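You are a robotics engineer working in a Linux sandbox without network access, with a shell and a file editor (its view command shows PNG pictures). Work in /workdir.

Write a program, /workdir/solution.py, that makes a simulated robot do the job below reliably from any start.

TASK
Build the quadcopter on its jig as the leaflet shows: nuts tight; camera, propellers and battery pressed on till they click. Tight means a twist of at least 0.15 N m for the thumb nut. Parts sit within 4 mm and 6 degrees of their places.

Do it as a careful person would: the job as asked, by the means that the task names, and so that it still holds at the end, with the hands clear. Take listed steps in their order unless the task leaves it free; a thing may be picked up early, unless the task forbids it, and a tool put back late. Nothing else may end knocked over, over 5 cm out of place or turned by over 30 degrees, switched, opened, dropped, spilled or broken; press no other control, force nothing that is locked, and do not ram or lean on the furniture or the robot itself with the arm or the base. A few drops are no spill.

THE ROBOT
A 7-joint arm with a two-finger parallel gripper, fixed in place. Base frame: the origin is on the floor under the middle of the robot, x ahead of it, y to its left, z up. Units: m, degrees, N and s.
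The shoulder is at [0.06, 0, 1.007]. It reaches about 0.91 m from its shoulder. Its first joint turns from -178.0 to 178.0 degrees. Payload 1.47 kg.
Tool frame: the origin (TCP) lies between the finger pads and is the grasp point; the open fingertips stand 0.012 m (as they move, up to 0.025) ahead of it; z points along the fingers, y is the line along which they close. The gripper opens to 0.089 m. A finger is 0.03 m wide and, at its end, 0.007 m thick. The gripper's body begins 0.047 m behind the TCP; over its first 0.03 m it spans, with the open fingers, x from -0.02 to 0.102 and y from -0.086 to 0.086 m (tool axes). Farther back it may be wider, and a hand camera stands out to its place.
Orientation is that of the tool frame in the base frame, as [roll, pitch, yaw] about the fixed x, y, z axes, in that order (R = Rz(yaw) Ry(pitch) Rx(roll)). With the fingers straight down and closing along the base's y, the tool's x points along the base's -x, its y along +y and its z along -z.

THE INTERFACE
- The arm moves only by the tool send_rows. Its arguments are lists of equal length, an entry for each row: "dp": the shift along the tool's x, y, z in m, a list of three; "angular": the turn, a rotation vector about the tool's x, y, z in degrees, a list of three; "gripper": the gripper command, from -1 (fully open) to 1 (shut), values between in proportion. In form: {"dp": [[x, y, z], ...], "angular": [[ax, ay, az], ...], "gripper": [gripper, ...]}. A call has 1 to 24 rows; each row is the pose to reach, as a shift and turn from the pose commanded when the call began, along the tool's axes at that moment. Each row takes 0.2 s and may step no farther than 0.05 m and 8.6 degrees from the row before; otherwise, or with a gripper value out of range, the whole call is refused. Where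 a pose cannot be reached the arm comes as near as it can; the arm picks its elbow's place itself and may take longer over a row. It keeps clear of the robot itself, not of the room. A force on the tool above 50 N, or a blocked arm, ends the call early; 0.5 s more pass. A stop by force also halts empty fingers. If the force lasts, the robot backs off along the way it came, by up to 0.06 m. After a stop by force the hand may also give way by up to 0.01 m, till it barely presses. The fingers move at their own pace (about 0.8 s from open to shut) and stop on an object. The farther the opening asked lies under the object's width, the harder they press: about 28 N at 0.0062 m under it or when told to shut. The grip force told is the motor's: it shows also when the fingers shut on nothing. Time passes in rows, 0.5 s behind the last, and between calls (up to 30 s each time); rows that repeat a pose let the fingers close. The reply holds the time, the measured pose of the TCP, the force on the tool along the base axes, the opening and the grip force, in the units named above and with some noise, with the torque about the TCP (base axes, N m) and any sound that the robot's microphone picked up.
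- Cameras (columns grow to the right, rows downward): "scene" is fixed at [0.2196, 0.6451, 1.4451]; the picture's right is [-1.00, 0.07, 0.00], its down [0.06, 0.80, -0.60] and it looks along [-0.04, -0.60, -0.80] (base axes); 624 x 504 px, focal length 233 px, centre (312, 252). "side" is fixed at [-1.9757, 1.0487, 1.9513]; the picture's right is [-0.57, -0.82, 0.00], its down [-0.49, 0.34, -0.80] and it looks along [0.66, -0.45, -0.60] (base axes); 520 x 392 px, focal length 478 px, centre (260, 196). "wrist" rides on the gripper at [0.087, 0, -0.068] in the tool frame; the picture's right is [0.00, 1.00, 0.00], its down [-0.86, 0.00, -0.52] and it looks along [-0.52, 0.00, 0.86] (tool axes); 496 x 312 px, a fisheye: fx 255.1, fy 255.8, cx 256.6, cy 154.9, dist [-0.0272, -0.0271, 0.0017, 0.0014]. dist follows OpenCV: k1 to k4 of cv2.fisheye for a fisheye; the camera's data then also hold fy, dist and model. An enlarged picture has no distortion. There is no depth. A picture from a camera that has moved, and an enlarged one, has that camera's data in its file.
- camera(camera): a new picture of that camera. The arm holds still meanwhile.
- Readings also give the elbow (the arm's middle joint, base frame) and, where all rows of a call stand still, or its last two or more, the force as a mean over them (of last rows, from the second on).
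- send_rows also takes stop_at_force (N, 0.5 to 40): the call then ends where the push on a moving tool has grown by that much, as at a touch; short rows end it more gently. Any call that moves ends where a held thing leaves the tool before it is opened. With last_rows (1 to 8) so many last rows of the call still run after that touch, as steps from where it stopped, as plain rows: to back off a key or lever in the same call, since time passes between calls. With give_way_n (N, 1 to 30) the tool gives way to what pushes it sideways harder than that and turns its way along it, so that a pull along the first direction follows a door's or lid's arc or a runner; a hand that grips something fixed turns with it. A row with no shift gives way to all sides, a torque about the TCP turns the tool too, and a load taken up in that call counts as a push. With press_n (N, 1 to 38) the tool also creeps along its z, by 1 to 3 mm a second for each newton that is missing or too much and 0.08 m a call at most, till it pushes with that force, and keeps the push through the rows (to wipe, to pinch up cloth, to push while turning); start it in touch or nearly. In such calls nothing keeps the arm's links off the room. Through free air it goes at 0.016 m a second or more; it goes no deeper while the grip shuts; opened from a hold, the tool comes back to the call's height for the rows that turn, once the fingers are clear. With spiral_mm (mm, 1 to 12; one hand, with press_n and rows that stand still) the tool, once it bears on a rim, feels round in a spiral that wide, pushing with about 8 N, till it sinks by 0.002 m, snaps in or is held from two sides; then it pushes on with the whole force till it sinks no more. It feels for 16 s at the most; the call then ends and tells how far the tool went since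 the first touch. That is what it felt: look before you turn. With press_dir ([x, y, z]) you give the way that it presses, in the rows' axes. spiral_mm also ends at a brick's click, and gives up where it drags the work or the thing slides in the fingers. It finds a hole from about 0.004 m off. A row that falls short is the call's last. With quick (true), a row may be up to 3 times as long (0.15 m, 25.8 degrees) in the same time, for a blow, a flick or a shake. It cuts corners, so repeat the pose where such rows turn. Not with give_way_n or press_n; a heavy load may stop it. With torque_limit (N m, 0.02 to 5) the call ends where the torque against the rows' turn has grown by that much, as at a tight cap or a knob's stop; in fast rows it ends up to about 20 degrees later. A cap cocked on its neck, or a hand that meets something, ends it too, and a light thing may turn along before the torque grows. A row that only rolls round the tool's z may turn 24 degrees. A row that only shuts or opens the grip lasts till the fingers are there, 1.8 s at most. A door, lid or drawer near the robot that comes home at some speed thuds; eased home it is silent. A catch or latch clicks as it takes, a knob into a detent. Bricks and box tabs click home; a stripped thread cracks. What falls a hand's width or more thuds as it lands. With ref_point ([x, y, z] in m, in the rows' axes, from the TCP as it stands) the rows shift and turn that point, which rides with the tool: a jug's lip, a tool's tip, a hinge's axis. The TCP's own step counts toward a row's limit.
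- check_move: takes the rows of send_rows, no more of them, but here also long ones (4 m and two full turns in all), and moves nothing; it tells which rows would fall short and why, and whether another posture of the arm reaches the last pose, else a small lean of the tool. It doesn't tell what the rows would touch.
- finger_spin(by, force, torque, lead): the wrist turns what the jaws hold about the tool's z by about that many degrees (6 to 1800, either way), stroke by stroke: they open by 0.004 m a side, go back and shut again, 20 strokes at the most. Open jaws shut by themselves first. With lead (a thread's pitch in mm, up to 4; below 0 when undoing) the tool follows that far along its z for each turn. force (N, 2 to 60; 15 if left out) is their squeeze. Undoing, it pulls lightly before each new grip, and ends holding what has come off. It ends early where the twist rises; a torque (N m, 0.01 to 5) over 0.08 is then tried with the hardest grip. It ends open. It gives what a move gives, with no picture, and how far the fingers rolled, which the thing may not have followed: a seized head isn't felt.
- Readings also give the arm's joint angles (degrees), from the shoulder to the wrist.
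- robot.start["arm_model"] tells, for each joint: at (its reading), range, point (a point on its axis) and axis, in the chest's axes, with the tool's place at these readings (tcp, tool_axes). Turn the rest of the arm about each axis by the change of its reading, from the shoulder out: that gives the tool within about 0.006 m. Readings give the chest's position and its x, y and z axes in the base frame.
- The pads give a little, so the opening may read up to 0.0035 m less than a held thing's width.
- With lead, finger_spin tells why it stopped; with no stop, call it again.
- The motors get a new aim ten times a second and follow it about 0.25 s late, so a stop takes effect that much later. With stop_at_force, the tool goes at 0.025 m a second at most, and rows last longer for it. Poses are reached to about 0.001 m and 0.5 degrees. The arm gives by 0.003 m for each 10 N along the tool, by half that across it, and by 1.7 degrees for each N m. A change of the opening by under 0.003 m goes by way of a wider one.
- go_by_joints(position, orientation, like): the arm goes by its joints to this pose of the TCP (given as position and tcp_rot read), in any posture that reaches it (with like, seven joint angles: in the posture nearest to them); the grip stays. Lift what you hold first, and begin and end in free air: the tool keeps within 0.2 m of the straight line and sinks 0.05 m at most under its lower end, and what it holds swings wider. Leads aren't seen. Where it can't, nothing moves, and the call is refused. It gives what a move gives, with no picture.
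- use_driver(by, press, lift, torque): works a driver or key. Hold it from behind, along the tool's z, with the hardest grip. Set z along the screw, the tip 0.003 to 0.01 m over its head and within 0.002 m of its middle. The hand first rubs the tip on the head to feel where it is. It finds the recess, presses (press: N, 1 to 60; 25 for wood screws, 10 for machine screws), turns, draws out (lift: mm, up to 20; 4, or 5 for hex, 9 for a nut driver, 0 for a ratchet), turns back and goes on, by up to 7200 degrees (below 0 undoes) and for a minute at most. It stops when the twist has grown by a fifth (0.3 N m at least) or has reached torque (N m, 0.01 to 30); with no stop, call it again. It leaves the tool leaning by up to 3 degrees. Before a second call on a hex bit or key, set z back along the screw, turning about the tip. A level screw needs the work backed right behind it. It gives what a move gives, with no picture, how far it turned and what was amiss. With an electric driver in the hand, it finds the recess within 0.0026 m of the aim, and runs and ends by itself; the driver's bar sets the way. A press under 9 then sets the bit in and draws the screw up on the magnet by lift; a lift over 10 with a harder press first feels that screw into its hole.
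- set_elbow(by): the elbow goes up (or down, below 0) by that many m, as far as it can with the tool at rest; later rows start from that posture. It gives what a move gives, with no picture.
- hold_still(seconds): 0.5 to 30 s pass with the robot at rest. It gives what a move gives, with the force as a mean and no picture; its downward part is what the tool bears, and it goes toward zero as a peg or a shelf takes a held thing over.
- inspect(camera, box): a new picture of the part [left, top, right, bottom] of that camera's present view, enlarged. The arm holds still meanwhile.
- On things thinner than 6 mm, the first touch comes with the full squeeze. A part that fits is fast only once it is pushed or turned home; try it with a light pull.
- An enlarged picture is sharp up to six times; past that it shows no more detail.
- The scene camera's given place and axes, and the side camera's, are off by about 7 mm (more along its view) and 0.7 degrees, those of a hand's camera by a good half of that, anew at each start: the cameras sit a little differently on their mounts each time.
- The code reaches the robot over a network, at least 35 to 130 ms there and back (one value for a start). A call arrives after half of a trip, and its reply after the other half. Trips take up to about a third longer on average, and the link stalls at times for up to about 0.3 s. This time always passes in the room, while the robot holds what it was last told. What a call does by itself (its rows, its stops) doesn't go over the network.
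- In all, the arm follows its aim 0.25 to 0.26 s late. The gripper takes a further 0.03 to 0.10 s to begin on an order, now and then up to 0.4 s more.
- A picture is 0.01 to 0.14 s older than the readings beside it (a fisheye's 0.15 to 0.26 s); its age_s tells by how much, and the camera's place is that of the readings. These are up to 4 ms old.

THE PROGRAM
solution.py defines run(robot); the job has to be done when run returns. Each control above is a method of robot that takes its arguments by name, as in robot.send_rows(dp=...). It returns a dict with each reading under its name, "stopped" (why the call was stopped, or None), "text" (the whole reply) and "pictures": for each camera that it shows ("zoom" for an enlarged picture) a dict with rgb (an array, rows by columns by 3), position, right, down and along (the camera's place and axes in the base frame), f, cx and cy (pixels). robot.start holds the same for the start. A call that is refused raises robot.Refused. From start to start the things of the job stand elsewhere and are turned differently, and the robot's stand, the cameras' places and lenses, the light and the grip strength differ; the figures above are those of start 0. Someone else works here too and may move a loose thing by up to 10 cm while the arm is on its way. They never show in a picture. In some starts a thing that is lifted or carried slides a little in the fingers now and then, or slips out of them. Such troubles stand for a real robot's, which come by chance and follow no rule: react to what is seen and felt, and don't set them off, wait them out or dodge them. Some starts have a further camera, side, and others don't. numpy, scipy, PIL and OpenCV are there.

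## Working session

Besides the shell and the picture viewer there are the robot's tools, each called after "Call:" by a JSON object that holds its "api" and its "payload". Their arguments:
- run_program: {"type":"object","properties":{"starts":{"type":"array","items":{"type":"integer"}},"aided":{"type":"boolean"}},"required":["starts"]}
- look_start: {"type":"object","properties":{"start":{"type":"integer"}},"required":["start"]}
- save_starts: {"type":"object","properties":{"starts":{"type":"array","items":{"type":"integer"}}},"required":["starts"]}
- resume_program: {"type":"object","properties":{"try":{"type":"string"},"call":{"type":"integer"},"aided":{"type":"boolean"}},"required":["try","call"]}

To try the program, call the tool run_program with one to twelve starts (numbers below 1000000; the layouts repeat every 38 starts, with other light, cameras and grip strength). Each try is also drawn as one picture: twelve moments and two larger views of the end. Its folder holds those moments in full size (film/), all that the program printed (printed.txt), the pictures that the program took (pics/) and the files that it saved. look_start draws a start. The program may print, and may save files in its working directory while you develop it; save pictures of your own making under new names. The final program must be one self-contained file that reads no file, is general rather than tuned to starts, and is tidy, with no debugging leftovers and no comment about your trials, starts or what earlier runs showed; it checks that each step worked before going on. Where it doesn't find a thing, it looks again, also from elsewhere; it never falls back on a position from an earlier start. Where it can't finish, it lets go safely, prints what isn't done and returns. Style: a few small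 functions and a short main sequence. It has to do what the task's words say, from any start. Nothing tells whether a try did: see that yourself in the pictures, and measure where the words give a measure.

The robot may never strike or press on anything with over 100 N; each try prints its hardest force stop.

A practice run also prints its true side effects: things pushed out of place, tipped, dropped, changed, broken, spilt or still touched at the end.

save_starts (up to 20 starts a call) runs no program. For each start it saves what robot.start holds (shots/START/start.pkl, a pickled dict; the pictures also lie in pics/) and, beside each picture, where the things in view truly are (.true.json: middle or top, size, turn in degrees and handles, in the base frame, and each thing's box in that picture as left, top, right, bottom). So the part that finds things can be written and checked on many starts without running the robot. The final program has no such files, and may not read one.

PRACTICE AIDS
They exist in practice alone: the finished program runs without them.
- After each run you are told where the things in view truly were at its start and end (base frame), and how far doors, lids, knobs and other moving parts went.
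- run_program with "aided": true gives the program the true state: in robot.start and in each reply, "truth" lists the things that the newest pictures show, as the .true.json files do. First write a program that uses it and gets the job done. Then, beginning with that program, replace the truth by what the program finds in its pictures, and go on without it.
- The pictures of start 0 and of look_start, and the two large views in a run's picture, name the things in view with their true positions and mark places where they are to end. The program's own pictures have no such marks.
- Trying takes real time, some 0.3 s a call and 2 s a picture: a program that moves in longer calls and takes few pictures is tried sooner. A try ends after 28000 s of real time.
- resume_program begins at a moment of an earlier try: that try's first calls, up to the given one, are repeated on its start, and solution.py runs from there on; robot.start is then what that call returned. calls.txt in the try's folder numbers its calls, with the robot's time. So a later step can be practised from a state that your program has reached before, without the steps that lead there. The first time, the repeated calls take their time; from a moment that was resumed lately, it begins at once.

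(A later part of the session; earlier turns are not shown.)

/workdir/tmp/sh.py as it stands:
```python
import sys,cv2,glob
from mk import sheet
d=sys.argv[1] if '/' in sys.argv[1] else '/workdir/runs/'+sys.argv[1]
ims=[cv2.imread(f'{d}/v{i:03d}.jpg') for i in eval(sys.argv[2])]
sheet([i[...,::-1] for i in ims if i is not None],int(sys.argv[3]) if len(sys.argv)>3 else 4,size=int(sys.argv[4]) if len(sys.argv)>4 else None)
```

```bash
cd /workdir; cat > tmp/lg <<'E'
#!/bin/bash
grep -v '^ *[0-9]* *[0-9.]*   \. ' /workdir/runs/$1/out.txt | cut -c1-${2:-170}
E
chmod +x tmp/lg; tmp/lg 013_start0 | head -95
```

```text
  27   45.1 calibrated [-1.99 -1.11 -4.28] [-0.  -0.  -0.1] [463.22 328.77 748.17] [  -0.   -0. -135.]
  55   84.3    + found top plate fit0.96 at[-55. 334.  15.] t2 TRUE d[-0.2  0.7 -4. ] t0
  55   84.3    + found sleeve fit1.00 at[-34. 395.   7.] t4 TRUE d[-0.3  0.2 -3.3] t0
  55   84.3    + found battery fit0.98 at[ 39. 385.  10.] t11 
  55   84.3    + found yellow motor arm fit0.58 at[-141. -217.   -1.] t116 TRUE d[-10.1  -5.1  10. ] t10
  55   84.3    + found thumb nut fit0.99 at[ 139. -403.    7.] t25 
  55   84.3    + found yellow propeller fit0.94 at[-179. -253.   -2.] t14 TRUE d[ 0.7  0.9 -0.3] t18
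  55   84.3    + found yellow motor arm fit0.83 at[-130. -221.    9.] t10 TRUE d[ 0.  -0.2 -0.3] t10
  55   84.3    + found red motor arm fit0.89 at[168. -88.   7.] t6 TRUE d[-0.5 -0.3  0.4] t7
  55   84.3    + found sleeve fit0.97 at[85. 62. 11.] t1 TRUE d[ 0.2 -0.2  0.5] t0
  55   84.3    + found red propeller fit0.92 at[ 192. -359.   -3.] t6 TRUE d[-1.2  0.9 -0.9] t0
  55   84.3    + found flight controller fit0.86 at[ 72. 238.   8.] t1 TRUE d[ 0.8  0.3 -0.5] t0
  55   84.3    + found red propeller fit1.00 at[168. -34.   0.] t13 TRUE d[ 0.7  0.4 -2.4] t13
  55   84.3    + found speed controller fit0.88 at[ 66. 165.   8.] t0 TRUE d[ 0.4 -0.2  0. ] t0
  55   84.3    + found clamp plate fit1.00 at[-55. 254.  18.] t0 TRUE d[ 0.6 -0.2 -0.5] t0
  55   84.3    + found thumb nut fit1.00 at[208. 392.  -2.] t10 
  55   84.3    + found yellow propeller fit1.00 at[ -34. -320.    3.] t0 TRUE d[ 0.3 -0.1 -1.3] t0
  55   84.3    + found bottom plate fit1.00 at[-55. 168.  32.] t1 TRUE d[ 0.3  0.  -1.5] t0
  55   84.3    + found camera fit0.97 at[-187.  270.    4.] t6 
  55   84.3    + found red motor arm fit0.91 at[-157. -344.   10.] t4 TRUE d[ 0.4  0.7 -0.2] t3
  55   84.3 ==== CLEAR ['sleeve fit0.97 at[85. 62. 11.] t1 TRUE d[ 0.2 -0.2  0.5] t0']
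  59  109.0 find sleeve fit1.00 at[84. 62. 11.] t0 TRUE d[-0.3 -0.4  0.4] t0 [26, 27]
  59  109.0 pick sleeve w12 m1.13 drop0.0 pitch0 roll0 tip[ 0.   0.  13.1] to [140.  88.  -8.]
  61  115.4 confirm True 28 [0.02 0.02 0.  ] [ 0.  -0.   0.5]
  64  120.2    left 0.2
  69  128.7 held 29 0.7550290967348156 [ 1.96  1.48 -2.26] [-0.1  0.8 -0.3]
  70  131.6    left 0.2
  73  134.9 ==== STEP 0 bottom plate real 141 cpu 26 mem 302
  77  140.7 find bottom plate fit0.96 at[-55. 168.  32.] t0 TRUE d[ 0.2  0.2 -0.8] t0 [30, 31]
  77  140.7 pick bottom plate w58 m1.34 drop0.0 pitch0 roll0 tip[11.  0. -4.] to [-0.  0. 10.]
  79  147.0 confirm True 32 [-0.05 -0.06 -0.12] [0.1 0.1 0. ]
  82  151.8    left 0.1
  86  157.0 held 33 0.7163496482764091 [-0.06 -1.   -0.24] [ 0.1 -0.1  0. ]
  91  162.6    left 1.8
  91  162.6 inserted [-0.2   0.24  0.26] [ 0.2 -0.1 -0.1]
  98  171.3 BUILT bottom plate [-0.43  0.31  0.7 ] [-0.2 -0.  -0.1] TRUE d[-0.  -0.  -0.9] t0
  98  171.3 ==== STEP 1 yellow motor arm real 174 cpu 30 mem 329
 102  177.1    - lost yellow motor arm fit0.58 at[-141. -217.   -1.] t116 TRUE d[-10.1  -5.1  10. ] t10
 102  177.1 find yellow motor arm fit0.88 at[-130. -221.    9.] t10 TRUE d[ 0.1 -0.2 -0.2] t10 [36, 37]
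 102  177.1 pick yellow motor arm w14 m1.05 drop0.0 pitch0 roll0 tip[-33.    0.    1.4] to [-67. -75.  13.]
 104  180.7 confirm True 38 [-0.04  0.05 -0.29] [ 0. -0.  0.]
 107  185.9    left -0.2
 111  190.8 held 39 0.6806571373851621 [-0.09  0.39  0.41] [-0.1 -0.2  0.1]
 116  196.2    left 2.5
 116  196.2 inserted [-0.23  0.33  1.09] [ 0.  -0.1  0.1]
 123  205.0 BUILT yellow motor arm [-0.66  1.07 -1.01] [0.3 0.3 0.3] TRUE d[0.3 0.5 0.3] t0
 123  205.0 ==== STEP 2 red motor arm real 209 cpu 32 mem 329
 129  213.5 find red motor arm fit0.93 at[-157. -345.   10.] t3 TRUE d[ 0.3  0.5 -0. ] t3 [42, 43]
 129  213.5 pick red motor arm w14 m0.84 drop0.0 pitch20 roll0 tip[-33.5   0.    1.5] to [-67.  76.  13.]
 131  218.1 confirm True 44 [-0.05  0.19 -0.33] [0.7 0.2 0. ]
 134  222.9    left -0.0
 139  233.8 held 45 0.6768479251852657 [-1.13  0.36 -1.82] [0.2 1.  0. ]
 144  238.9    left 6.7
 145  248.1 inserted [-1.05  0.39  0.89] [1.2 1.5 1.6]
 152  257.9 BUILT red motor arm [-0.79 -0.63 -0.06] [-0.6  0.1  0.3] TRUE d[-0.3  0.2 -0.3] t0
 152  257.9 ==== STEP 3 red motor arm real 267 cpu 34 mem 329
 156  264.7 find red motor arm fit0.82 at[168. -88.   8.] t6 TRUE d[-0.5 -0.3 -0.2] t7 [48, 49]
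 156  264.7 pick red motor arm w14 m1.13 drop0.0 pitch0 roll0 tip[-33.    0.    0.9] to [ 66. -76.  13.]
 158  270.1 confirm True 50 [-0.02 -0.04 -0.07] [ 0.1 -0.1  0.1]
 161  275.3    left -0.1
 165  281.5 held 51 0.6575528947083178 [ 2.25  0.52 -0.56] [ 0.7 -0.2  0. ]
 170  286.3    left 5.8
 171  293.9 inserted [ 3.62 -0.47 -1.13] [ 0.5 -0.1 -0.4]
 178  303.4 BUILT red motor arm [ 1.26 -0.57 -0.46] [ 0.3  0.1 -0.5] TRUE d[-0.2  0.4 -0.1] t0
 178  303.4 ==== STEP 4 yellow motor arm real 311 cpu 36 mem 329
 314  493.7 !! no yellow motor arm was found
 454  690.1 !! no yellow motor arm was found
 592  887.8 !! no yellow motor arm was found
 732 1084.5 !! no yellow motor arm was found
 872 1280.6 !! no yellow motor arm was found
 900 1321.0    + found yellow motor arm fit0.52 at[-215.    6.    1.] t95 
 904 1329.3 find yellow motor arm fit0.50 at[-211.    9.    8.] t96  [392, 393]
 904 1329.3 !! the fingers cannot get at the yellow motor arm
 904 1329.3 Traceback (most recent call last):
  File "solution.py", line 1581, in do
    if self.fit(step):
       ~~~~~~~~^^^^^^
  File "solution.py", line 1560, in fit
    self.park(thing, views)
    ~~~~~~~~~^^^^^^^^^^^^^^
  File "solution.py", line 1539, in park
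    raise Trouble(f"the fingers cannot get at the {thing.kind.name}")
<run_path>.Trouble: the fingers cannot get at the yellow motor arm

During handling of the above exception, another exception occurred:

Traceback (most recent call last):
  File "solution.py", line 1687, in run
    try: resumed(restore(robot)) if STATE else _run(robot)
                                               ~~~~^^^^^^^
  File "solution.py", line 1595, in run
    job.do(step)
    ~~~~~~^^^^^^
  File "solution.py", line 1631, in g
    b=before(s,*a,**k) if before else None; r=f(s,*a,**k)
```

```bash
cd /workdir; tmp/lg 013_start3 | head -62; cat tmp/lib.py tmp/t9.py tmp/u6.py tmp/mk.py; cd tmp; python sh.py 013_start0 "range(13,26)" 4 480
```

```text
  27   42.6 calibrated [-1.85 -4.5  -6.39] [-0.1  0.   0.1] [392.38 328.71 748.22] [   0.     0.  -134.9]
  58   93.4    + found yellow motor arm fit0.58 at[-342. -276.    9.] t1 
  58   93.4    + found thumb nut fit0.96 at[  10. -172.   18.] t8 
  58   93.4    + found sleeve fit0.96 at[ 61. 322.  10.] t1 TRUE d[ 0.4  0.4 -0.4] t0
  58   93.4    + found red motor arm fit0.89 at[200. -88.   7.] t1 TRUE d[-0.3 -0.1 -0.5] t0
  58   93.4    + found top plate fit0.99 at[-54. 334.  12.] t0 TRUE d[ 0.7  0.7 -1.1] t0
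  58   93.4    + found speed controller fit0.90 at[ 66. 166.   8.] t0 TRUE d[ 0.9  0.1 -0.5] t0
  58   93.4    + found red propeller fit0.95 at[  12. -156.    3.] t5 TRUE d[ 0.5  0.  -0.5] t6
  58   93.4    + found clamp plate fit1.00 at[-165.  282.    3.] t1 TRUE d[-0.1  0.4 -0.3] t0
  58   93.4    + found yellow motor arm fit0.91 at[-143. -367.    9.] t14 TRUE d[ 0.  -0.1  0.7] t15
  58   93.4    + found red motor arm fit0.86 at[  38. -257.   14.] t1 TRUE d[ 0.5  0.8 -1.1] t0
  58   93.4    + found flight controller fit0.88 at[ 73. 238.   8.] t1 TRUE d[ 0.5  0.5 -0.7] t0
  58   93.4    + found thumb nut fit1.00 at[113. 422.  -1.] t8 
  58   93.4    + found red propeller fit1.00 at[-148.  -27.   -3.] t0 TRUE d[-0.1  0.4 -1.3] t0
  58   93.4    + found sleeve fit0.93 at[-52. 240.  10.] t8 TRUE d[-0.6  0.7  0. ] t0
  58   93.4    + found yellow propeller fit1.00 at[  17. -392.    5.] t23 TRUE d[-0.8  0.1 -3.3] t21
  58   93.4    + found camera fit0.94 at[-25. -37.  11.] t4 
  58   93.4    + found yellow propeller fit0.93 at[-122. -354.   -0.] t35 TRUE d[-0.2  0.1  0.1] t36
  58   93.4    + found battery fit1.00 at[199. 353.   3.] t10 
  58   93.4    + found bottom plate fit0.95 at[-66. 134.  29.] t18 TRUE d[ 0.5  0.  -1.7] t18
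  58   93.4 ==== CLEAR ['camera fit0.94 at[-25. -37.  11.] t4 ']
  62  117.3 find camera fit0.85 at[-26. -36.  11.] t0  [27, 28]
  62  117.3 pick camera w19 m1.02 drop0.0 pitch0 roll0 tip[ 0.   0.  13.6] to [ -44. -153.   -2.]
  64  121.4 confirm True 29 [ 0.29 -0.   -0.27] [-0.4 -0.8 -0.2]
  67  126.7    left -0.1
  73  136.9 held 30 0.4529553049764746 [-0.32  0.21 -0.19] [ 0.4  0.2 -0.1]
  74  138.6    left 13.3
  77  141.9 ==== STEP 0 bottom plate real 147 cpu 31 mem 319
  81  148.1 find bottom plate fit0.96 at[-66. 134.  28.] t18 TRUE d[ 0.3 -0.4 -0.4] t18 [31, 32]
  81  148.1 pick bottom plate w5 m0.69 drop0.0 pitch0 roll0 tip[44.  0. 20.] to [ 0. -0. 10.]
  83  152.7 confirm True 33 [-0.07 -0.08  0.05] [ 0.1 -0.  -0.1]
  86  157.5    left -2.1
  91  166.5 held 34 0.8717573287651753 [-1.18  0.6  -0.43] [-0.2  0.3 -0.6]
  96  171.6    left 4.0
  97  188.7 inserted [-0.19  0.55 -1.14] [ 0.3 -0.4 -0.8]
 104  199.1 BUILT bottom plate [-0.51 -0.29  0.56] [-0.1 -0.1 -0. ] TRUE d[ 0.2  0.5 -0.8] t0
 104  199.1 ==== STEP 1 yellow motor arm real 207 cpu 34 mem 356
 106  203.1    - lost yellow motor arm fit0.58 at[-342. -276.    9.] t1 
 114  217.3 find yellow motor arm fit0.87 at[-143. -367.    9.] t15 TRUE d[ 0.  -0.2  0.8] t15 [40, 41]
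 114  217.3 pick yellow motor arm w24 m0.45 drop0.0 pitch-20 roll0 tip[-0.  -1.6 10.2] to [-67. -76.  13.]
 116  222.6 confirm True 42 [ 0.01  0.02 -0.02] [ 0.  -0.   0.1]
 119  227.4    left -0.2
 123  233.5 held 43 0.7059737528596259 [-1.16 -0.04 -0.09] [-0.6  0.1  0.1]
 128  239.0    left 0.6
 128  239.0 inserted [-0.64 -1.56 -0.36] [ 0.3  0.  -0.6]
 135  247.4 BUILT yellow motor arm [-0.78 -1.54  0.77] [-0.1  0.2 -0.7] TRUE d[-0.2  0.1 -1.2] t0
 135  247.4 ==== STEP 2 red motor arm real 259 cpu 38 mem 356
 139  255.7 find red motor arm fit0.93 at[  37. -257.   13.] t0 TRUE d[ 0.3  0.4 -0. ] t0 [46, 47]
 139  255.7 pick red motor arm w14 m1.09 drop0.0 pitch0 roll0 tip[-33.    0.    1.8] to [-67.  76.  13.]
 141  260.8 confirm True 48 [0.01 0.1  0.17] [ 0.2 -0.2  0.2]
 144  265.6    left 0.0
 148  273.1 held 49 0.7120857428145531 [-0.17  0.37  0.77] [-0.2 -0.6  0. ]
 153  278.4    left 2.4
 153  278.4 inserted [ 0.83 -0.16  0.82] [-0.   0.2  0.2]
 160  286.4 BUILT red motor arm [ 0.54 -0.21  0.49] [ 0.2 -0.4  0.2] TRUE d[ 0.7  0.3 -0.4] t0
 160  286.4 ==== STEP 3 red motor arm real 294 cpu 40 mem 356
 164  292.9 find red motor arm fit0.94 at[200. -88.   7.] t0 TRUE d[ 0.2 -0.2 -0.5] t0 [52, 53]
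 164  292.9 pick red motor arm w14 m1.26 drop0.0 pitch0 roll0 tip[-33.   0.   0.] to [ 66. -76.  13.]
 166  297.8 confirm False 54 [0. 0. 0.] [-0. -0.  0.]
 166  297.8 !! the red motor arm has moved
 172  306.4    + found yellow motor arm fit0.54 at[147. 125.  11.] t11 
 176  314.3    - lost yellow motor arm fit0.54 at[147. 125.  11.] t11 
import pickle,sys,time,os
sys.path.insert(0,'/workdir/tmp')
from mk import sheet
for _f in ('a_geom','b_parts','c_arm','d_vision','e_bench','f_grips','g_hands','h_job'):
    if os.path.exists(f'/workdir/src/{_f}.py'): exec(compile(open(f'/workdir/src/{_f}.py').read(),_f,'exec'))
np.set_printoptions(precision=2,suppress=True,linewidth=150)
STARTS=(0,1,2,4,5,6,7,8,9,10,11)
def pics(s): return pickle.load(open(f'/workdir/runs/008_start{s}/log.pkl','rb'))
def start(s): return pickle.load(open(f'/workdir/shots/{s}/start.pkl','rb'))
def overlay(v,items,scale=1,gamma=.75):
    im=cv2.resize(v.rgb,None,fx=scale,fy=scale,interpolation=cv2.INTER_CUBIC); im=(255*(im/255.)**gamma).astype(np.uint8)
    for sh,T in items:
        k,out,ci,co=sh.outline(carry(inv(T),v.eye))
        for u,a,b in zip((v.project(sh.points[k],T)+.5)*scale-.5,ci,co):
            if abs(u).max()<5000: cv2.circle(im,(int(u[0]*16),int(u[1]*16)),6,(0,255,0) if a!=b else (255,0,255),-1,cv2.LINE_AA,4)
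    return im
PAL=np.array([(0,0,0),(90,120,150),(190,170,110),(30,30,30),(150,150,150),(255,255,255),(0,0,0),(0,0,80),(255,0,0),(255,120,0),(200,150,0),(0,0,0),(255,255,0),(0,200,0),(0,200,200),(0,60,255),(160,0,255)],np.uint8)
def classes(v):
    p=v.planes.astype(int).copy(); p[0]=60; p[6]=0; p[7]=0; p[11]=0; im=PAL[p.argmax(0)]; im[p.argmax(0)==0]=(255,150,255); return im
from lib import *
import json,glob
cal=pickle.load(open('cal.pkl','rb'))
def truth(s):
    seen={}
    for f in glob.glob(f'../shots/{s}/pics/*.true.json'):
        for t in json.load(open(f))['things']: seen[tuple(t['centre'])]=t
    return list(seen.values())
def mk(p,s):
    v=View(p,cal[s][2],cal[s][1]); tool=pose(np.array(p['tcp'])*1000,Rotation.from_euler('xyz',p['rot'],degrees=True).as_rotvec(degrees=True))
    v.hidden|=v.mask(finger_solids(89)+[Solid('any',list(itertools.product((-22,22),(-60,60),(-77,-47))))],tool); return v
def topview(sc,vs):
    P,size=grid_points(sc.backdrop.frame@at(130,280,8),(650,1000),1); best=np.full(len(P),9.); im=np.zeros((len(P),3),np.uint8)
    for v in vs:
        d=np.linalg.norm((P-v.eye)[:,:2],axis=1)/330+9*~v.shows(P)+(v.f<300)*3; k=d<best; best[k]=d[k]; im[k]=v.rgb[v.cells(v.project(P[k]))]
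    im=(255*(im.reshape(*size,3)/255.)**.7).astype(np.uint8); h=sc.relief().under(P).reshape(size)-sc.table
    e=(cv2.morphologyEx(np.minimum(h,120).astype('f'),cv2.MORPH_GRADIENT,np.ones((2,2)))>2.5); im[e]=(255,0,255); im[h>100]//=2
    return im
if __name__=='__main__':
  ims=[]
  for s in eval(sys.argv[1]):
    L=pics(s); t=time.time(); w=mk(L[0],s); vs=[mk(p,s) for p in L if p['tag']=='survey' ]+[mk(L[2],s)]
    sc=Scene(cal[s][0],[w])
    for k in CARDS:
        T,fit=find_card(k,[w]+vs,cal[s][0]); th=Thing(k,T,False); sc.things.append(th); print(k.name,'%.2f'%(fit),(inv(cal[s][0])@th.T)[:3,3],turn_of(inv(cal[s][0])@th.T)[2].round(1),end=' ')
    sc.chart([w]+vs); t1=time.time(); sc.update(vs); sc.chart([w]+vs); print('\nstart',s,'%.1f %.1f s'%(t1-t,time.time()-t1),'missing',[k.name for k in SEARCH_ORDER if sc.missing(k)])
    tr=truth(s); o=[]
    for th in sc.loose():
        c=(th.skin.min(0)+th.skin.max(0))/2; x=min(tr,key=lambda x:np.linalg.norm(np.array(x['centre'])*1000-th.middle)); d=np.linalg.norm(np.array(x['centre'])*1000-th.middle)
        o.append('%s %.2f'%(''.join(w[0] for w in th.kind.name.split())+th.kind.name[1],th.fit)+(' d%.0f t%.0f/%.0f'%(d,tilt_of(th.T),x['tilt']) if d<25 else ' t%.0f'%tilt_of(th.T)))
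    print(' | '.join(o)); ims.append(topview(sc,[w]+vs))
  sheet(ims,2)
from t9 import *
def scene_of(s):
    f=f'scene{s}.pkl'; L=pics(s); w=mk(L[0],s); vs=[mk(p,s) for p in L if p['tag']=='survey' ]+[mk(L[2],s)]
    sc=Scene(cal[s][0],[w]); KINDS={k.name:k for k in [JIG,*CARDS,*SEARCH_ORDER]}
    if os.path.exists(f): sc.things=[Thing(KINDS[n],T,l) for n,T,l in pickle.load(open(f,'rb'))]; sc.jig=sc.things[0]
    else:
        for k in CARDS: sc.things.append(Thing(k,find_card(k,[w]+vs,cal[s][0])[0],False))
        sc.chart([w]+vs); sc.update(vs); pickle.dump([(t.kind.name,t.T,t.loose) for t in sc.things],open(f,'wb'))
    sc.chart([w]+vs); sc.forget_clutter(); return sc
def gs(g,th):
    if not g: return 'None'
    h,l=heading_and_lean(g.G); pl=(pose(turn=(0,0,-h))@pose(l))[:3,3]
    return 'w%.0f m%.2f drop%.1f pitch%.0f roll%.0f tip%s'%(g.width,g.merit,g.drop,pl[1],pl[0],carry(g.G,(0,0,tip_reach(g.width))).round(1))
if __name__=='__main__':
  for s in eval(sys.argv[1]):
    sc=scene_of(s); print('start',s,'in the way',[t.kind.name for t in sc.in_the_way()])
    for th in sc.in_the_way():
        t=time.time(); goals,costs=parking_places(th,sc,sc.workplace()); t1=time.time(); g=best_grip(th,goals,costs,sc.room(th),Rule(1))
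        print('  park',th.kind.name,len(goals),gs(g,th),'%.1f %.1f'%(t1-t,time.time()-t1),g and carry(inv(sc.jig.T),g.goal[:3,3]).round(),(sc.lying_on(th) or th).kind.name if sc.lying_on(th) else '')
        if g: th.T=g.goal
    for step in STEPS:
        th=min(sc.loose(step.kind),key=sc.burden,default=None)
        if not th: continue
        t=time.time(); goals=sc.jig.T@ON_JIG@step.seat@step.kind.twins
        g=best_grip(th,goals,np.zeros(len(goals)),sc.room(th),Rule(step.drop,step.fix=='screw')); o=''
        if not g or g.merit<0: o='PARK '+gs(best_grip(th,*parking_places(th,sc,sc.workplace()),sc.room(th),Rule(1)),th)
        print(' ',th.kind.name,'t%.0f r%.0f'%(tilt_of(th.T),np.linalg.norm((th.middle-SHOULDER)[:2])),gs(g,th),'%.1fs'%(time.time()-t),'under '+sc.lying_on(th).kind.name if sc.lying_on(th) else '',o)
        th.T=goals[0]; th.loose=False
import pickle,sys,cv2,numpy as np
def sheet(ims,cols=4,out='/workdir/tmp/a.png',size=None,labels=None):
    ims=[cv2.resize(i,(size,size),interpolation=cv2.INTER_CUBIC) if size else i.copy() for i in ims]
    H=max(i.shape[0] for i in ims); W=max(i.shape[1] for i in ims)
    ims=[cv2.copyMakeBorder(np.ascontiguousarray(i),0,H-i.shape[0],0,W-i.shape[1],0) for i in ims]
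    for i,l in zip(ims,labels or []): cv2.putText(i,str(l),(5,20),0,0.6,(255,0,255),2)
    while len(ims)%cols: ims.append(ims[0]*0)
    cv2.imwrite(out,np.vstack([np.hstack(ims[i:i+cols]) for i in range(0,len(ims),cols)])[...,::-1])
if __name__=='__main__':
    L=pickle.load(open(sys.argv[1],'rb')); idx=eval(sys.argv[2])
    sheet([L[i]['rgb'] for i in idx],labels=[f"{i} {L[i].get('tag','')}" for i in idx],cols=int(sys.argv[3]) if len(sys.argv)>3 else 4,size=int(sys.argv[4]) if len(sys.argv)>4 else None)
```

View /workdir/tmp/a.png

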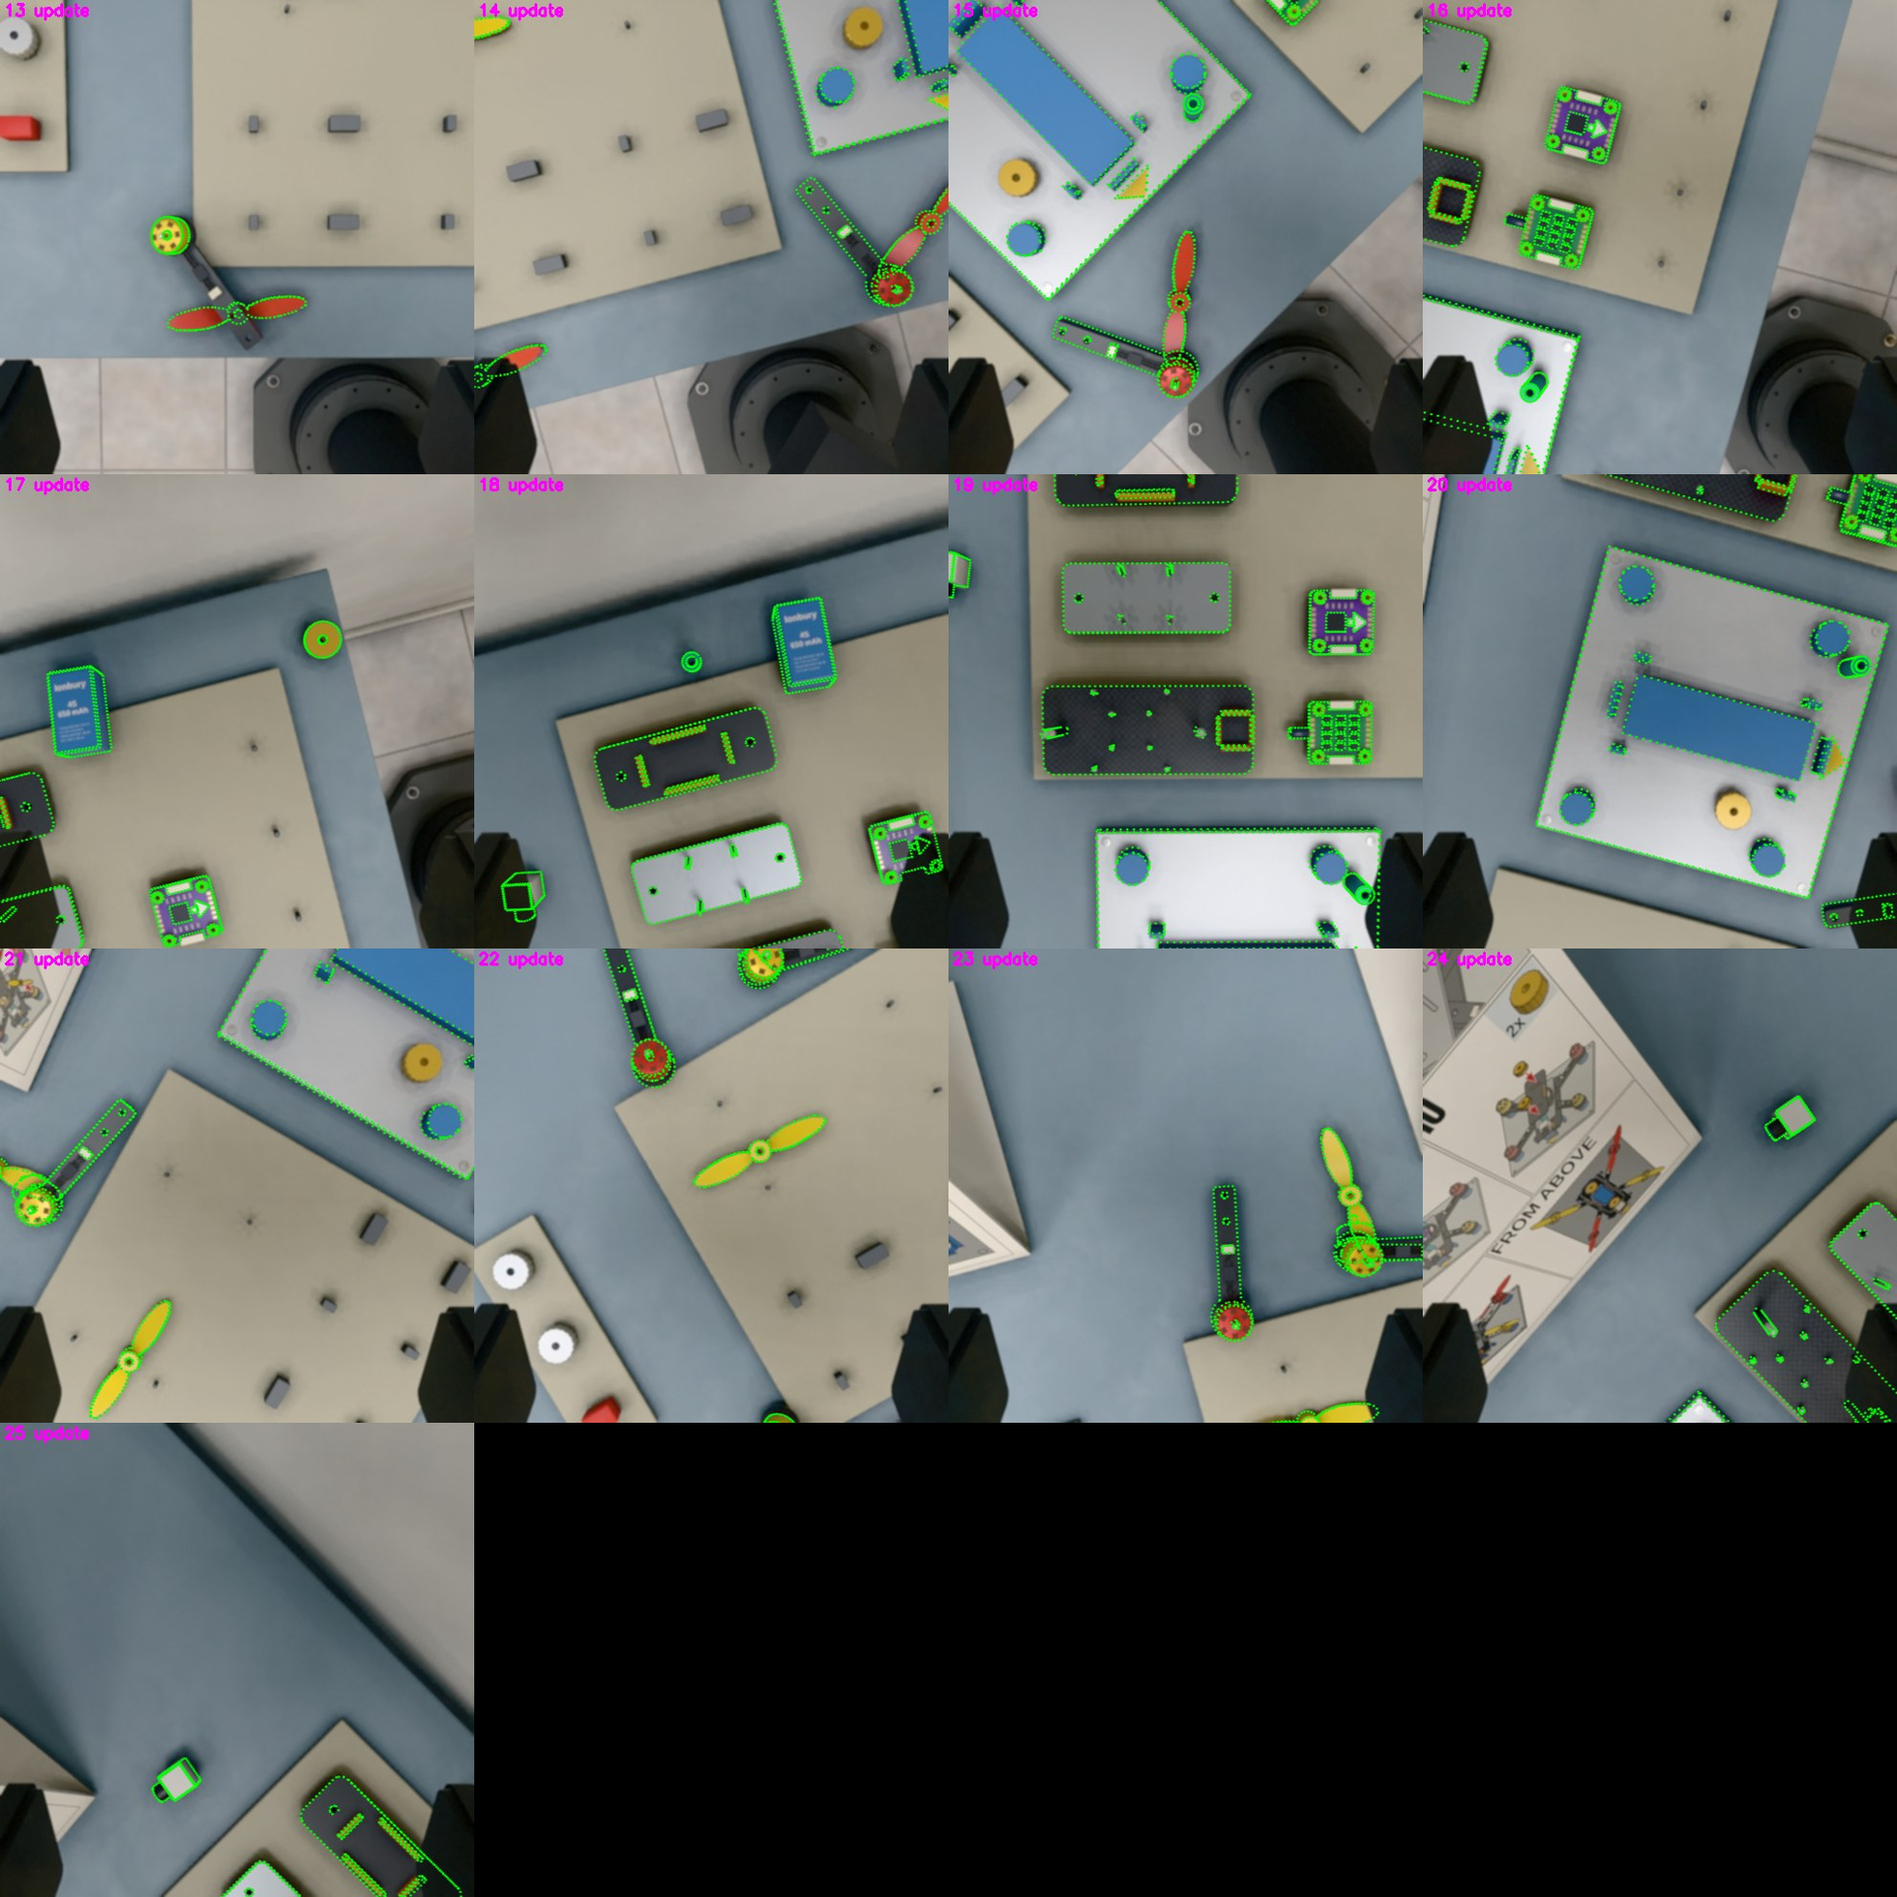

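```bash
cd /workdir/tmp; python sh.py 013_start0 "[29,33,35,39,41,45,47,50,51,53]" 4 496; grep -E '^ *(16[5-9]|17[0-2]|13[9]|14[0-6]) ' ../runs/013_start0/out.txt | cut -c1-420; grep -E '^ *(9[1-8]) ' ../runs/013_start3/out.txt | cut -c1-420
```

```text
 139  233.8 held 45 0.6768479251852657 [-1.13  0.36 -1.82] [0.2 1.  0. ]
 140  235.0   . send_rows 2 {} z800.1 F [0.0, 0.2, -0.6] M [-0.02, -0.02, 0.01] o14.3 g27  
 141  235.8   . send_rows 1 {} z798.7 F [-0.4, -0.3, -2.0] M [0.03, 0.0, -0.02] o14.3 g28  
 142  236.5   . send_rows 1 {} z797.6 F [0.9, 0.0, -0.2] M [-0.02, -0.03, 0.01] o14.3 g27  
 143  237.3   . send_rows 1 {} z795.7 F [0.0, -0.4, 0.5] M [0.0, -0.01, -0.02] o14.3 g28  
 144  238.9   . send_rows 6 {'stop_at_force': 4.0} z792.8 F [-0.4, 0.1, 0.6] M [0.0, 0.07, -0.03] o14.3 g28 stopped in row 5: the force on the tool changed by as much as was asked; the commanded pose now lies on the row's line, as far along as the tool got stopped in row 5: the force on the tool changed by as much as was asked; the commanded pose now lies on the row's line, as far along as the tool got
 144  238.9    left 6.7
 145  248.1   . send_rows 2 {'press_n': 10, 'spiral_mm': 2.5, 'press_dir': [0.32886664673858323, 2.6020852139652106e-16, 0.9443763702374808]} z789.2 F [-0.5, 0.7, 0.4] M [0.03, -0.07, -0.05] o14.4 g28 stopped in row 2: it sank and bears again, or is held from two sides; the commanded pose is now the measured one the tool went since the first touch: [-0.001, -0.0018, -0.0032] | stopped in row 2: it sank and bears agai
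 145  248.1 inserted [-1.05  0.39  0.89] [1.2 1.5 1.6]
 146  249.2   . send_rows 2 {} z789.3 F [0.5, 0.0, -0.4] M [0.0, 0.01, 0.01] o21.8 g0  
 165  281.5 held 51 0.6575528947083178 [ 2.25  0.52 -0.56] [ 0.7 -0.2  0. ]
 166  282.6   . send_rows 2 {} z800.5 F [0.6, -0.4, -1.0] M [-0.06, 0.01, -0.01] o14.0 g28  
 167  283.4   . send_rows 1 {} z799.2 F [0.5, 0.3, -0.1] M [-0.03, 0.02, -0.02] o14.0 g28  
 168  284.1   . send_rows 1 {} z796.9 F [-0.6, 0.5, 0.2] M [-0.04, -0.01, -0.02] o14.0 g28  
 169  284.9   . send_rows 1 {} z795.5 F [1.1, 0.0, 0.1] M [-0.02, -0.01, -0.02] o14.0 g28  
 170  286.3   . send_rows 6 {'stop_at_force': 4.0} z792.3 F [0.5, 0.9, 0.0] M [-0.03, -0.02, 0.0] o14.0 g28 stopped in row 4: the force on the tool changed by as much as was asked; the commanded pose now lies on the row's line, as far along as the tool got stopped in row 4: the force on the tool changed by as much as was asked; the commanded pose now lies on the row's line, as far along as the tool got
 170  286.3    left 5.8
 171  293.9   . send_rows 2 {'press_n': 10, 'spiral_mm': 2.5, 'press_dir': [-0.005235963831419599, 0.01570710199980101, 0.9998629264201786]} z786.8 F [1.1, 0.0, -0.4] M [0.0, -0.06, -0.01] o14.0 g28 stopped in row 2: it sank and bears again, or is held from two sides; the commanded pose is now the measured one the tool went since the first touch: [-0.0046, 0.0001, -0.0053] | stopped in row 2: it sank and bears again,
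 171  293.9 inserted [ 3.62 -0.47 -1.13] [ 0.5 -0.1 -0.4]
 172  295.1   . send_rows 2 {} z786.8 F [0.0, 0.8, -0.6] M [-0.01, 0.02, 0.01] o21.8 g0  
  91  166.5 held 34 0.8717573287651753 [-1.18  0.6  -0.43] [-0.2  0.3 -0.6]
  92  167.7   . send_rows 2 {} z812.5 F [0.3, -0.4, -0.9] M [0.02, 0.02, -0.02] o4.9 g24  
  93  168.4   . send_rows 1 {} z812.2 F [0.0, -0.4, -0.6] M [-0.01, 0.01, 0.03] o4.9 g24  
  94  169.2   . send_rows 1 {} z810.2 F [-0.5, 0.4, -1.3] M [-0.03, -0.01, 0.03] o4.9 g25  
  95  169.9   . send_rows 1 {} z808.2 F [0.2, 0.9, -1.2] M [0.01, 0.03, 0.01] o4.9 g24  
  96  171.6   . send_rows 6 {'stop_at_force': 4.0} z803.6 F [0.2, -0.2, -0.5] M [0.0, -0.01, 0.06] o4.9 g25 stopped in row 5: the force on the tool changed by as much as was asked; the commanded pose now lies on the row's line, as far along as the tool got stopped in row 5: the force on the tool changed by as much as was asked; the commanded pose now lies on the row's line, as far along as the tool got
  96  171.6    left 4.0
  97  188.7   . send_rows 2 {'press_n': 10, 'spiral_mm': 2.5, 'press_dir': [0.012217000835246654, -0.006980739284135042, 0.9999010021845358]} z800.3 F [1.4, -7.5, 8.4] M [-0.11, -0.13, 0.04] o4.9 g24  the tool went since the first touch: [-0.0001, 0.0007, -0.0014]
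  97  188.7 inserted [-0.19  0.55 -1.14] [ 0.3 -0.4 -0.8]
  98  190.3   . send_rows 2 {} z800.3 F [0.1, 0.0, -0.2] M [-0.05, 0.01, -0.02] o12.8 g0  
```

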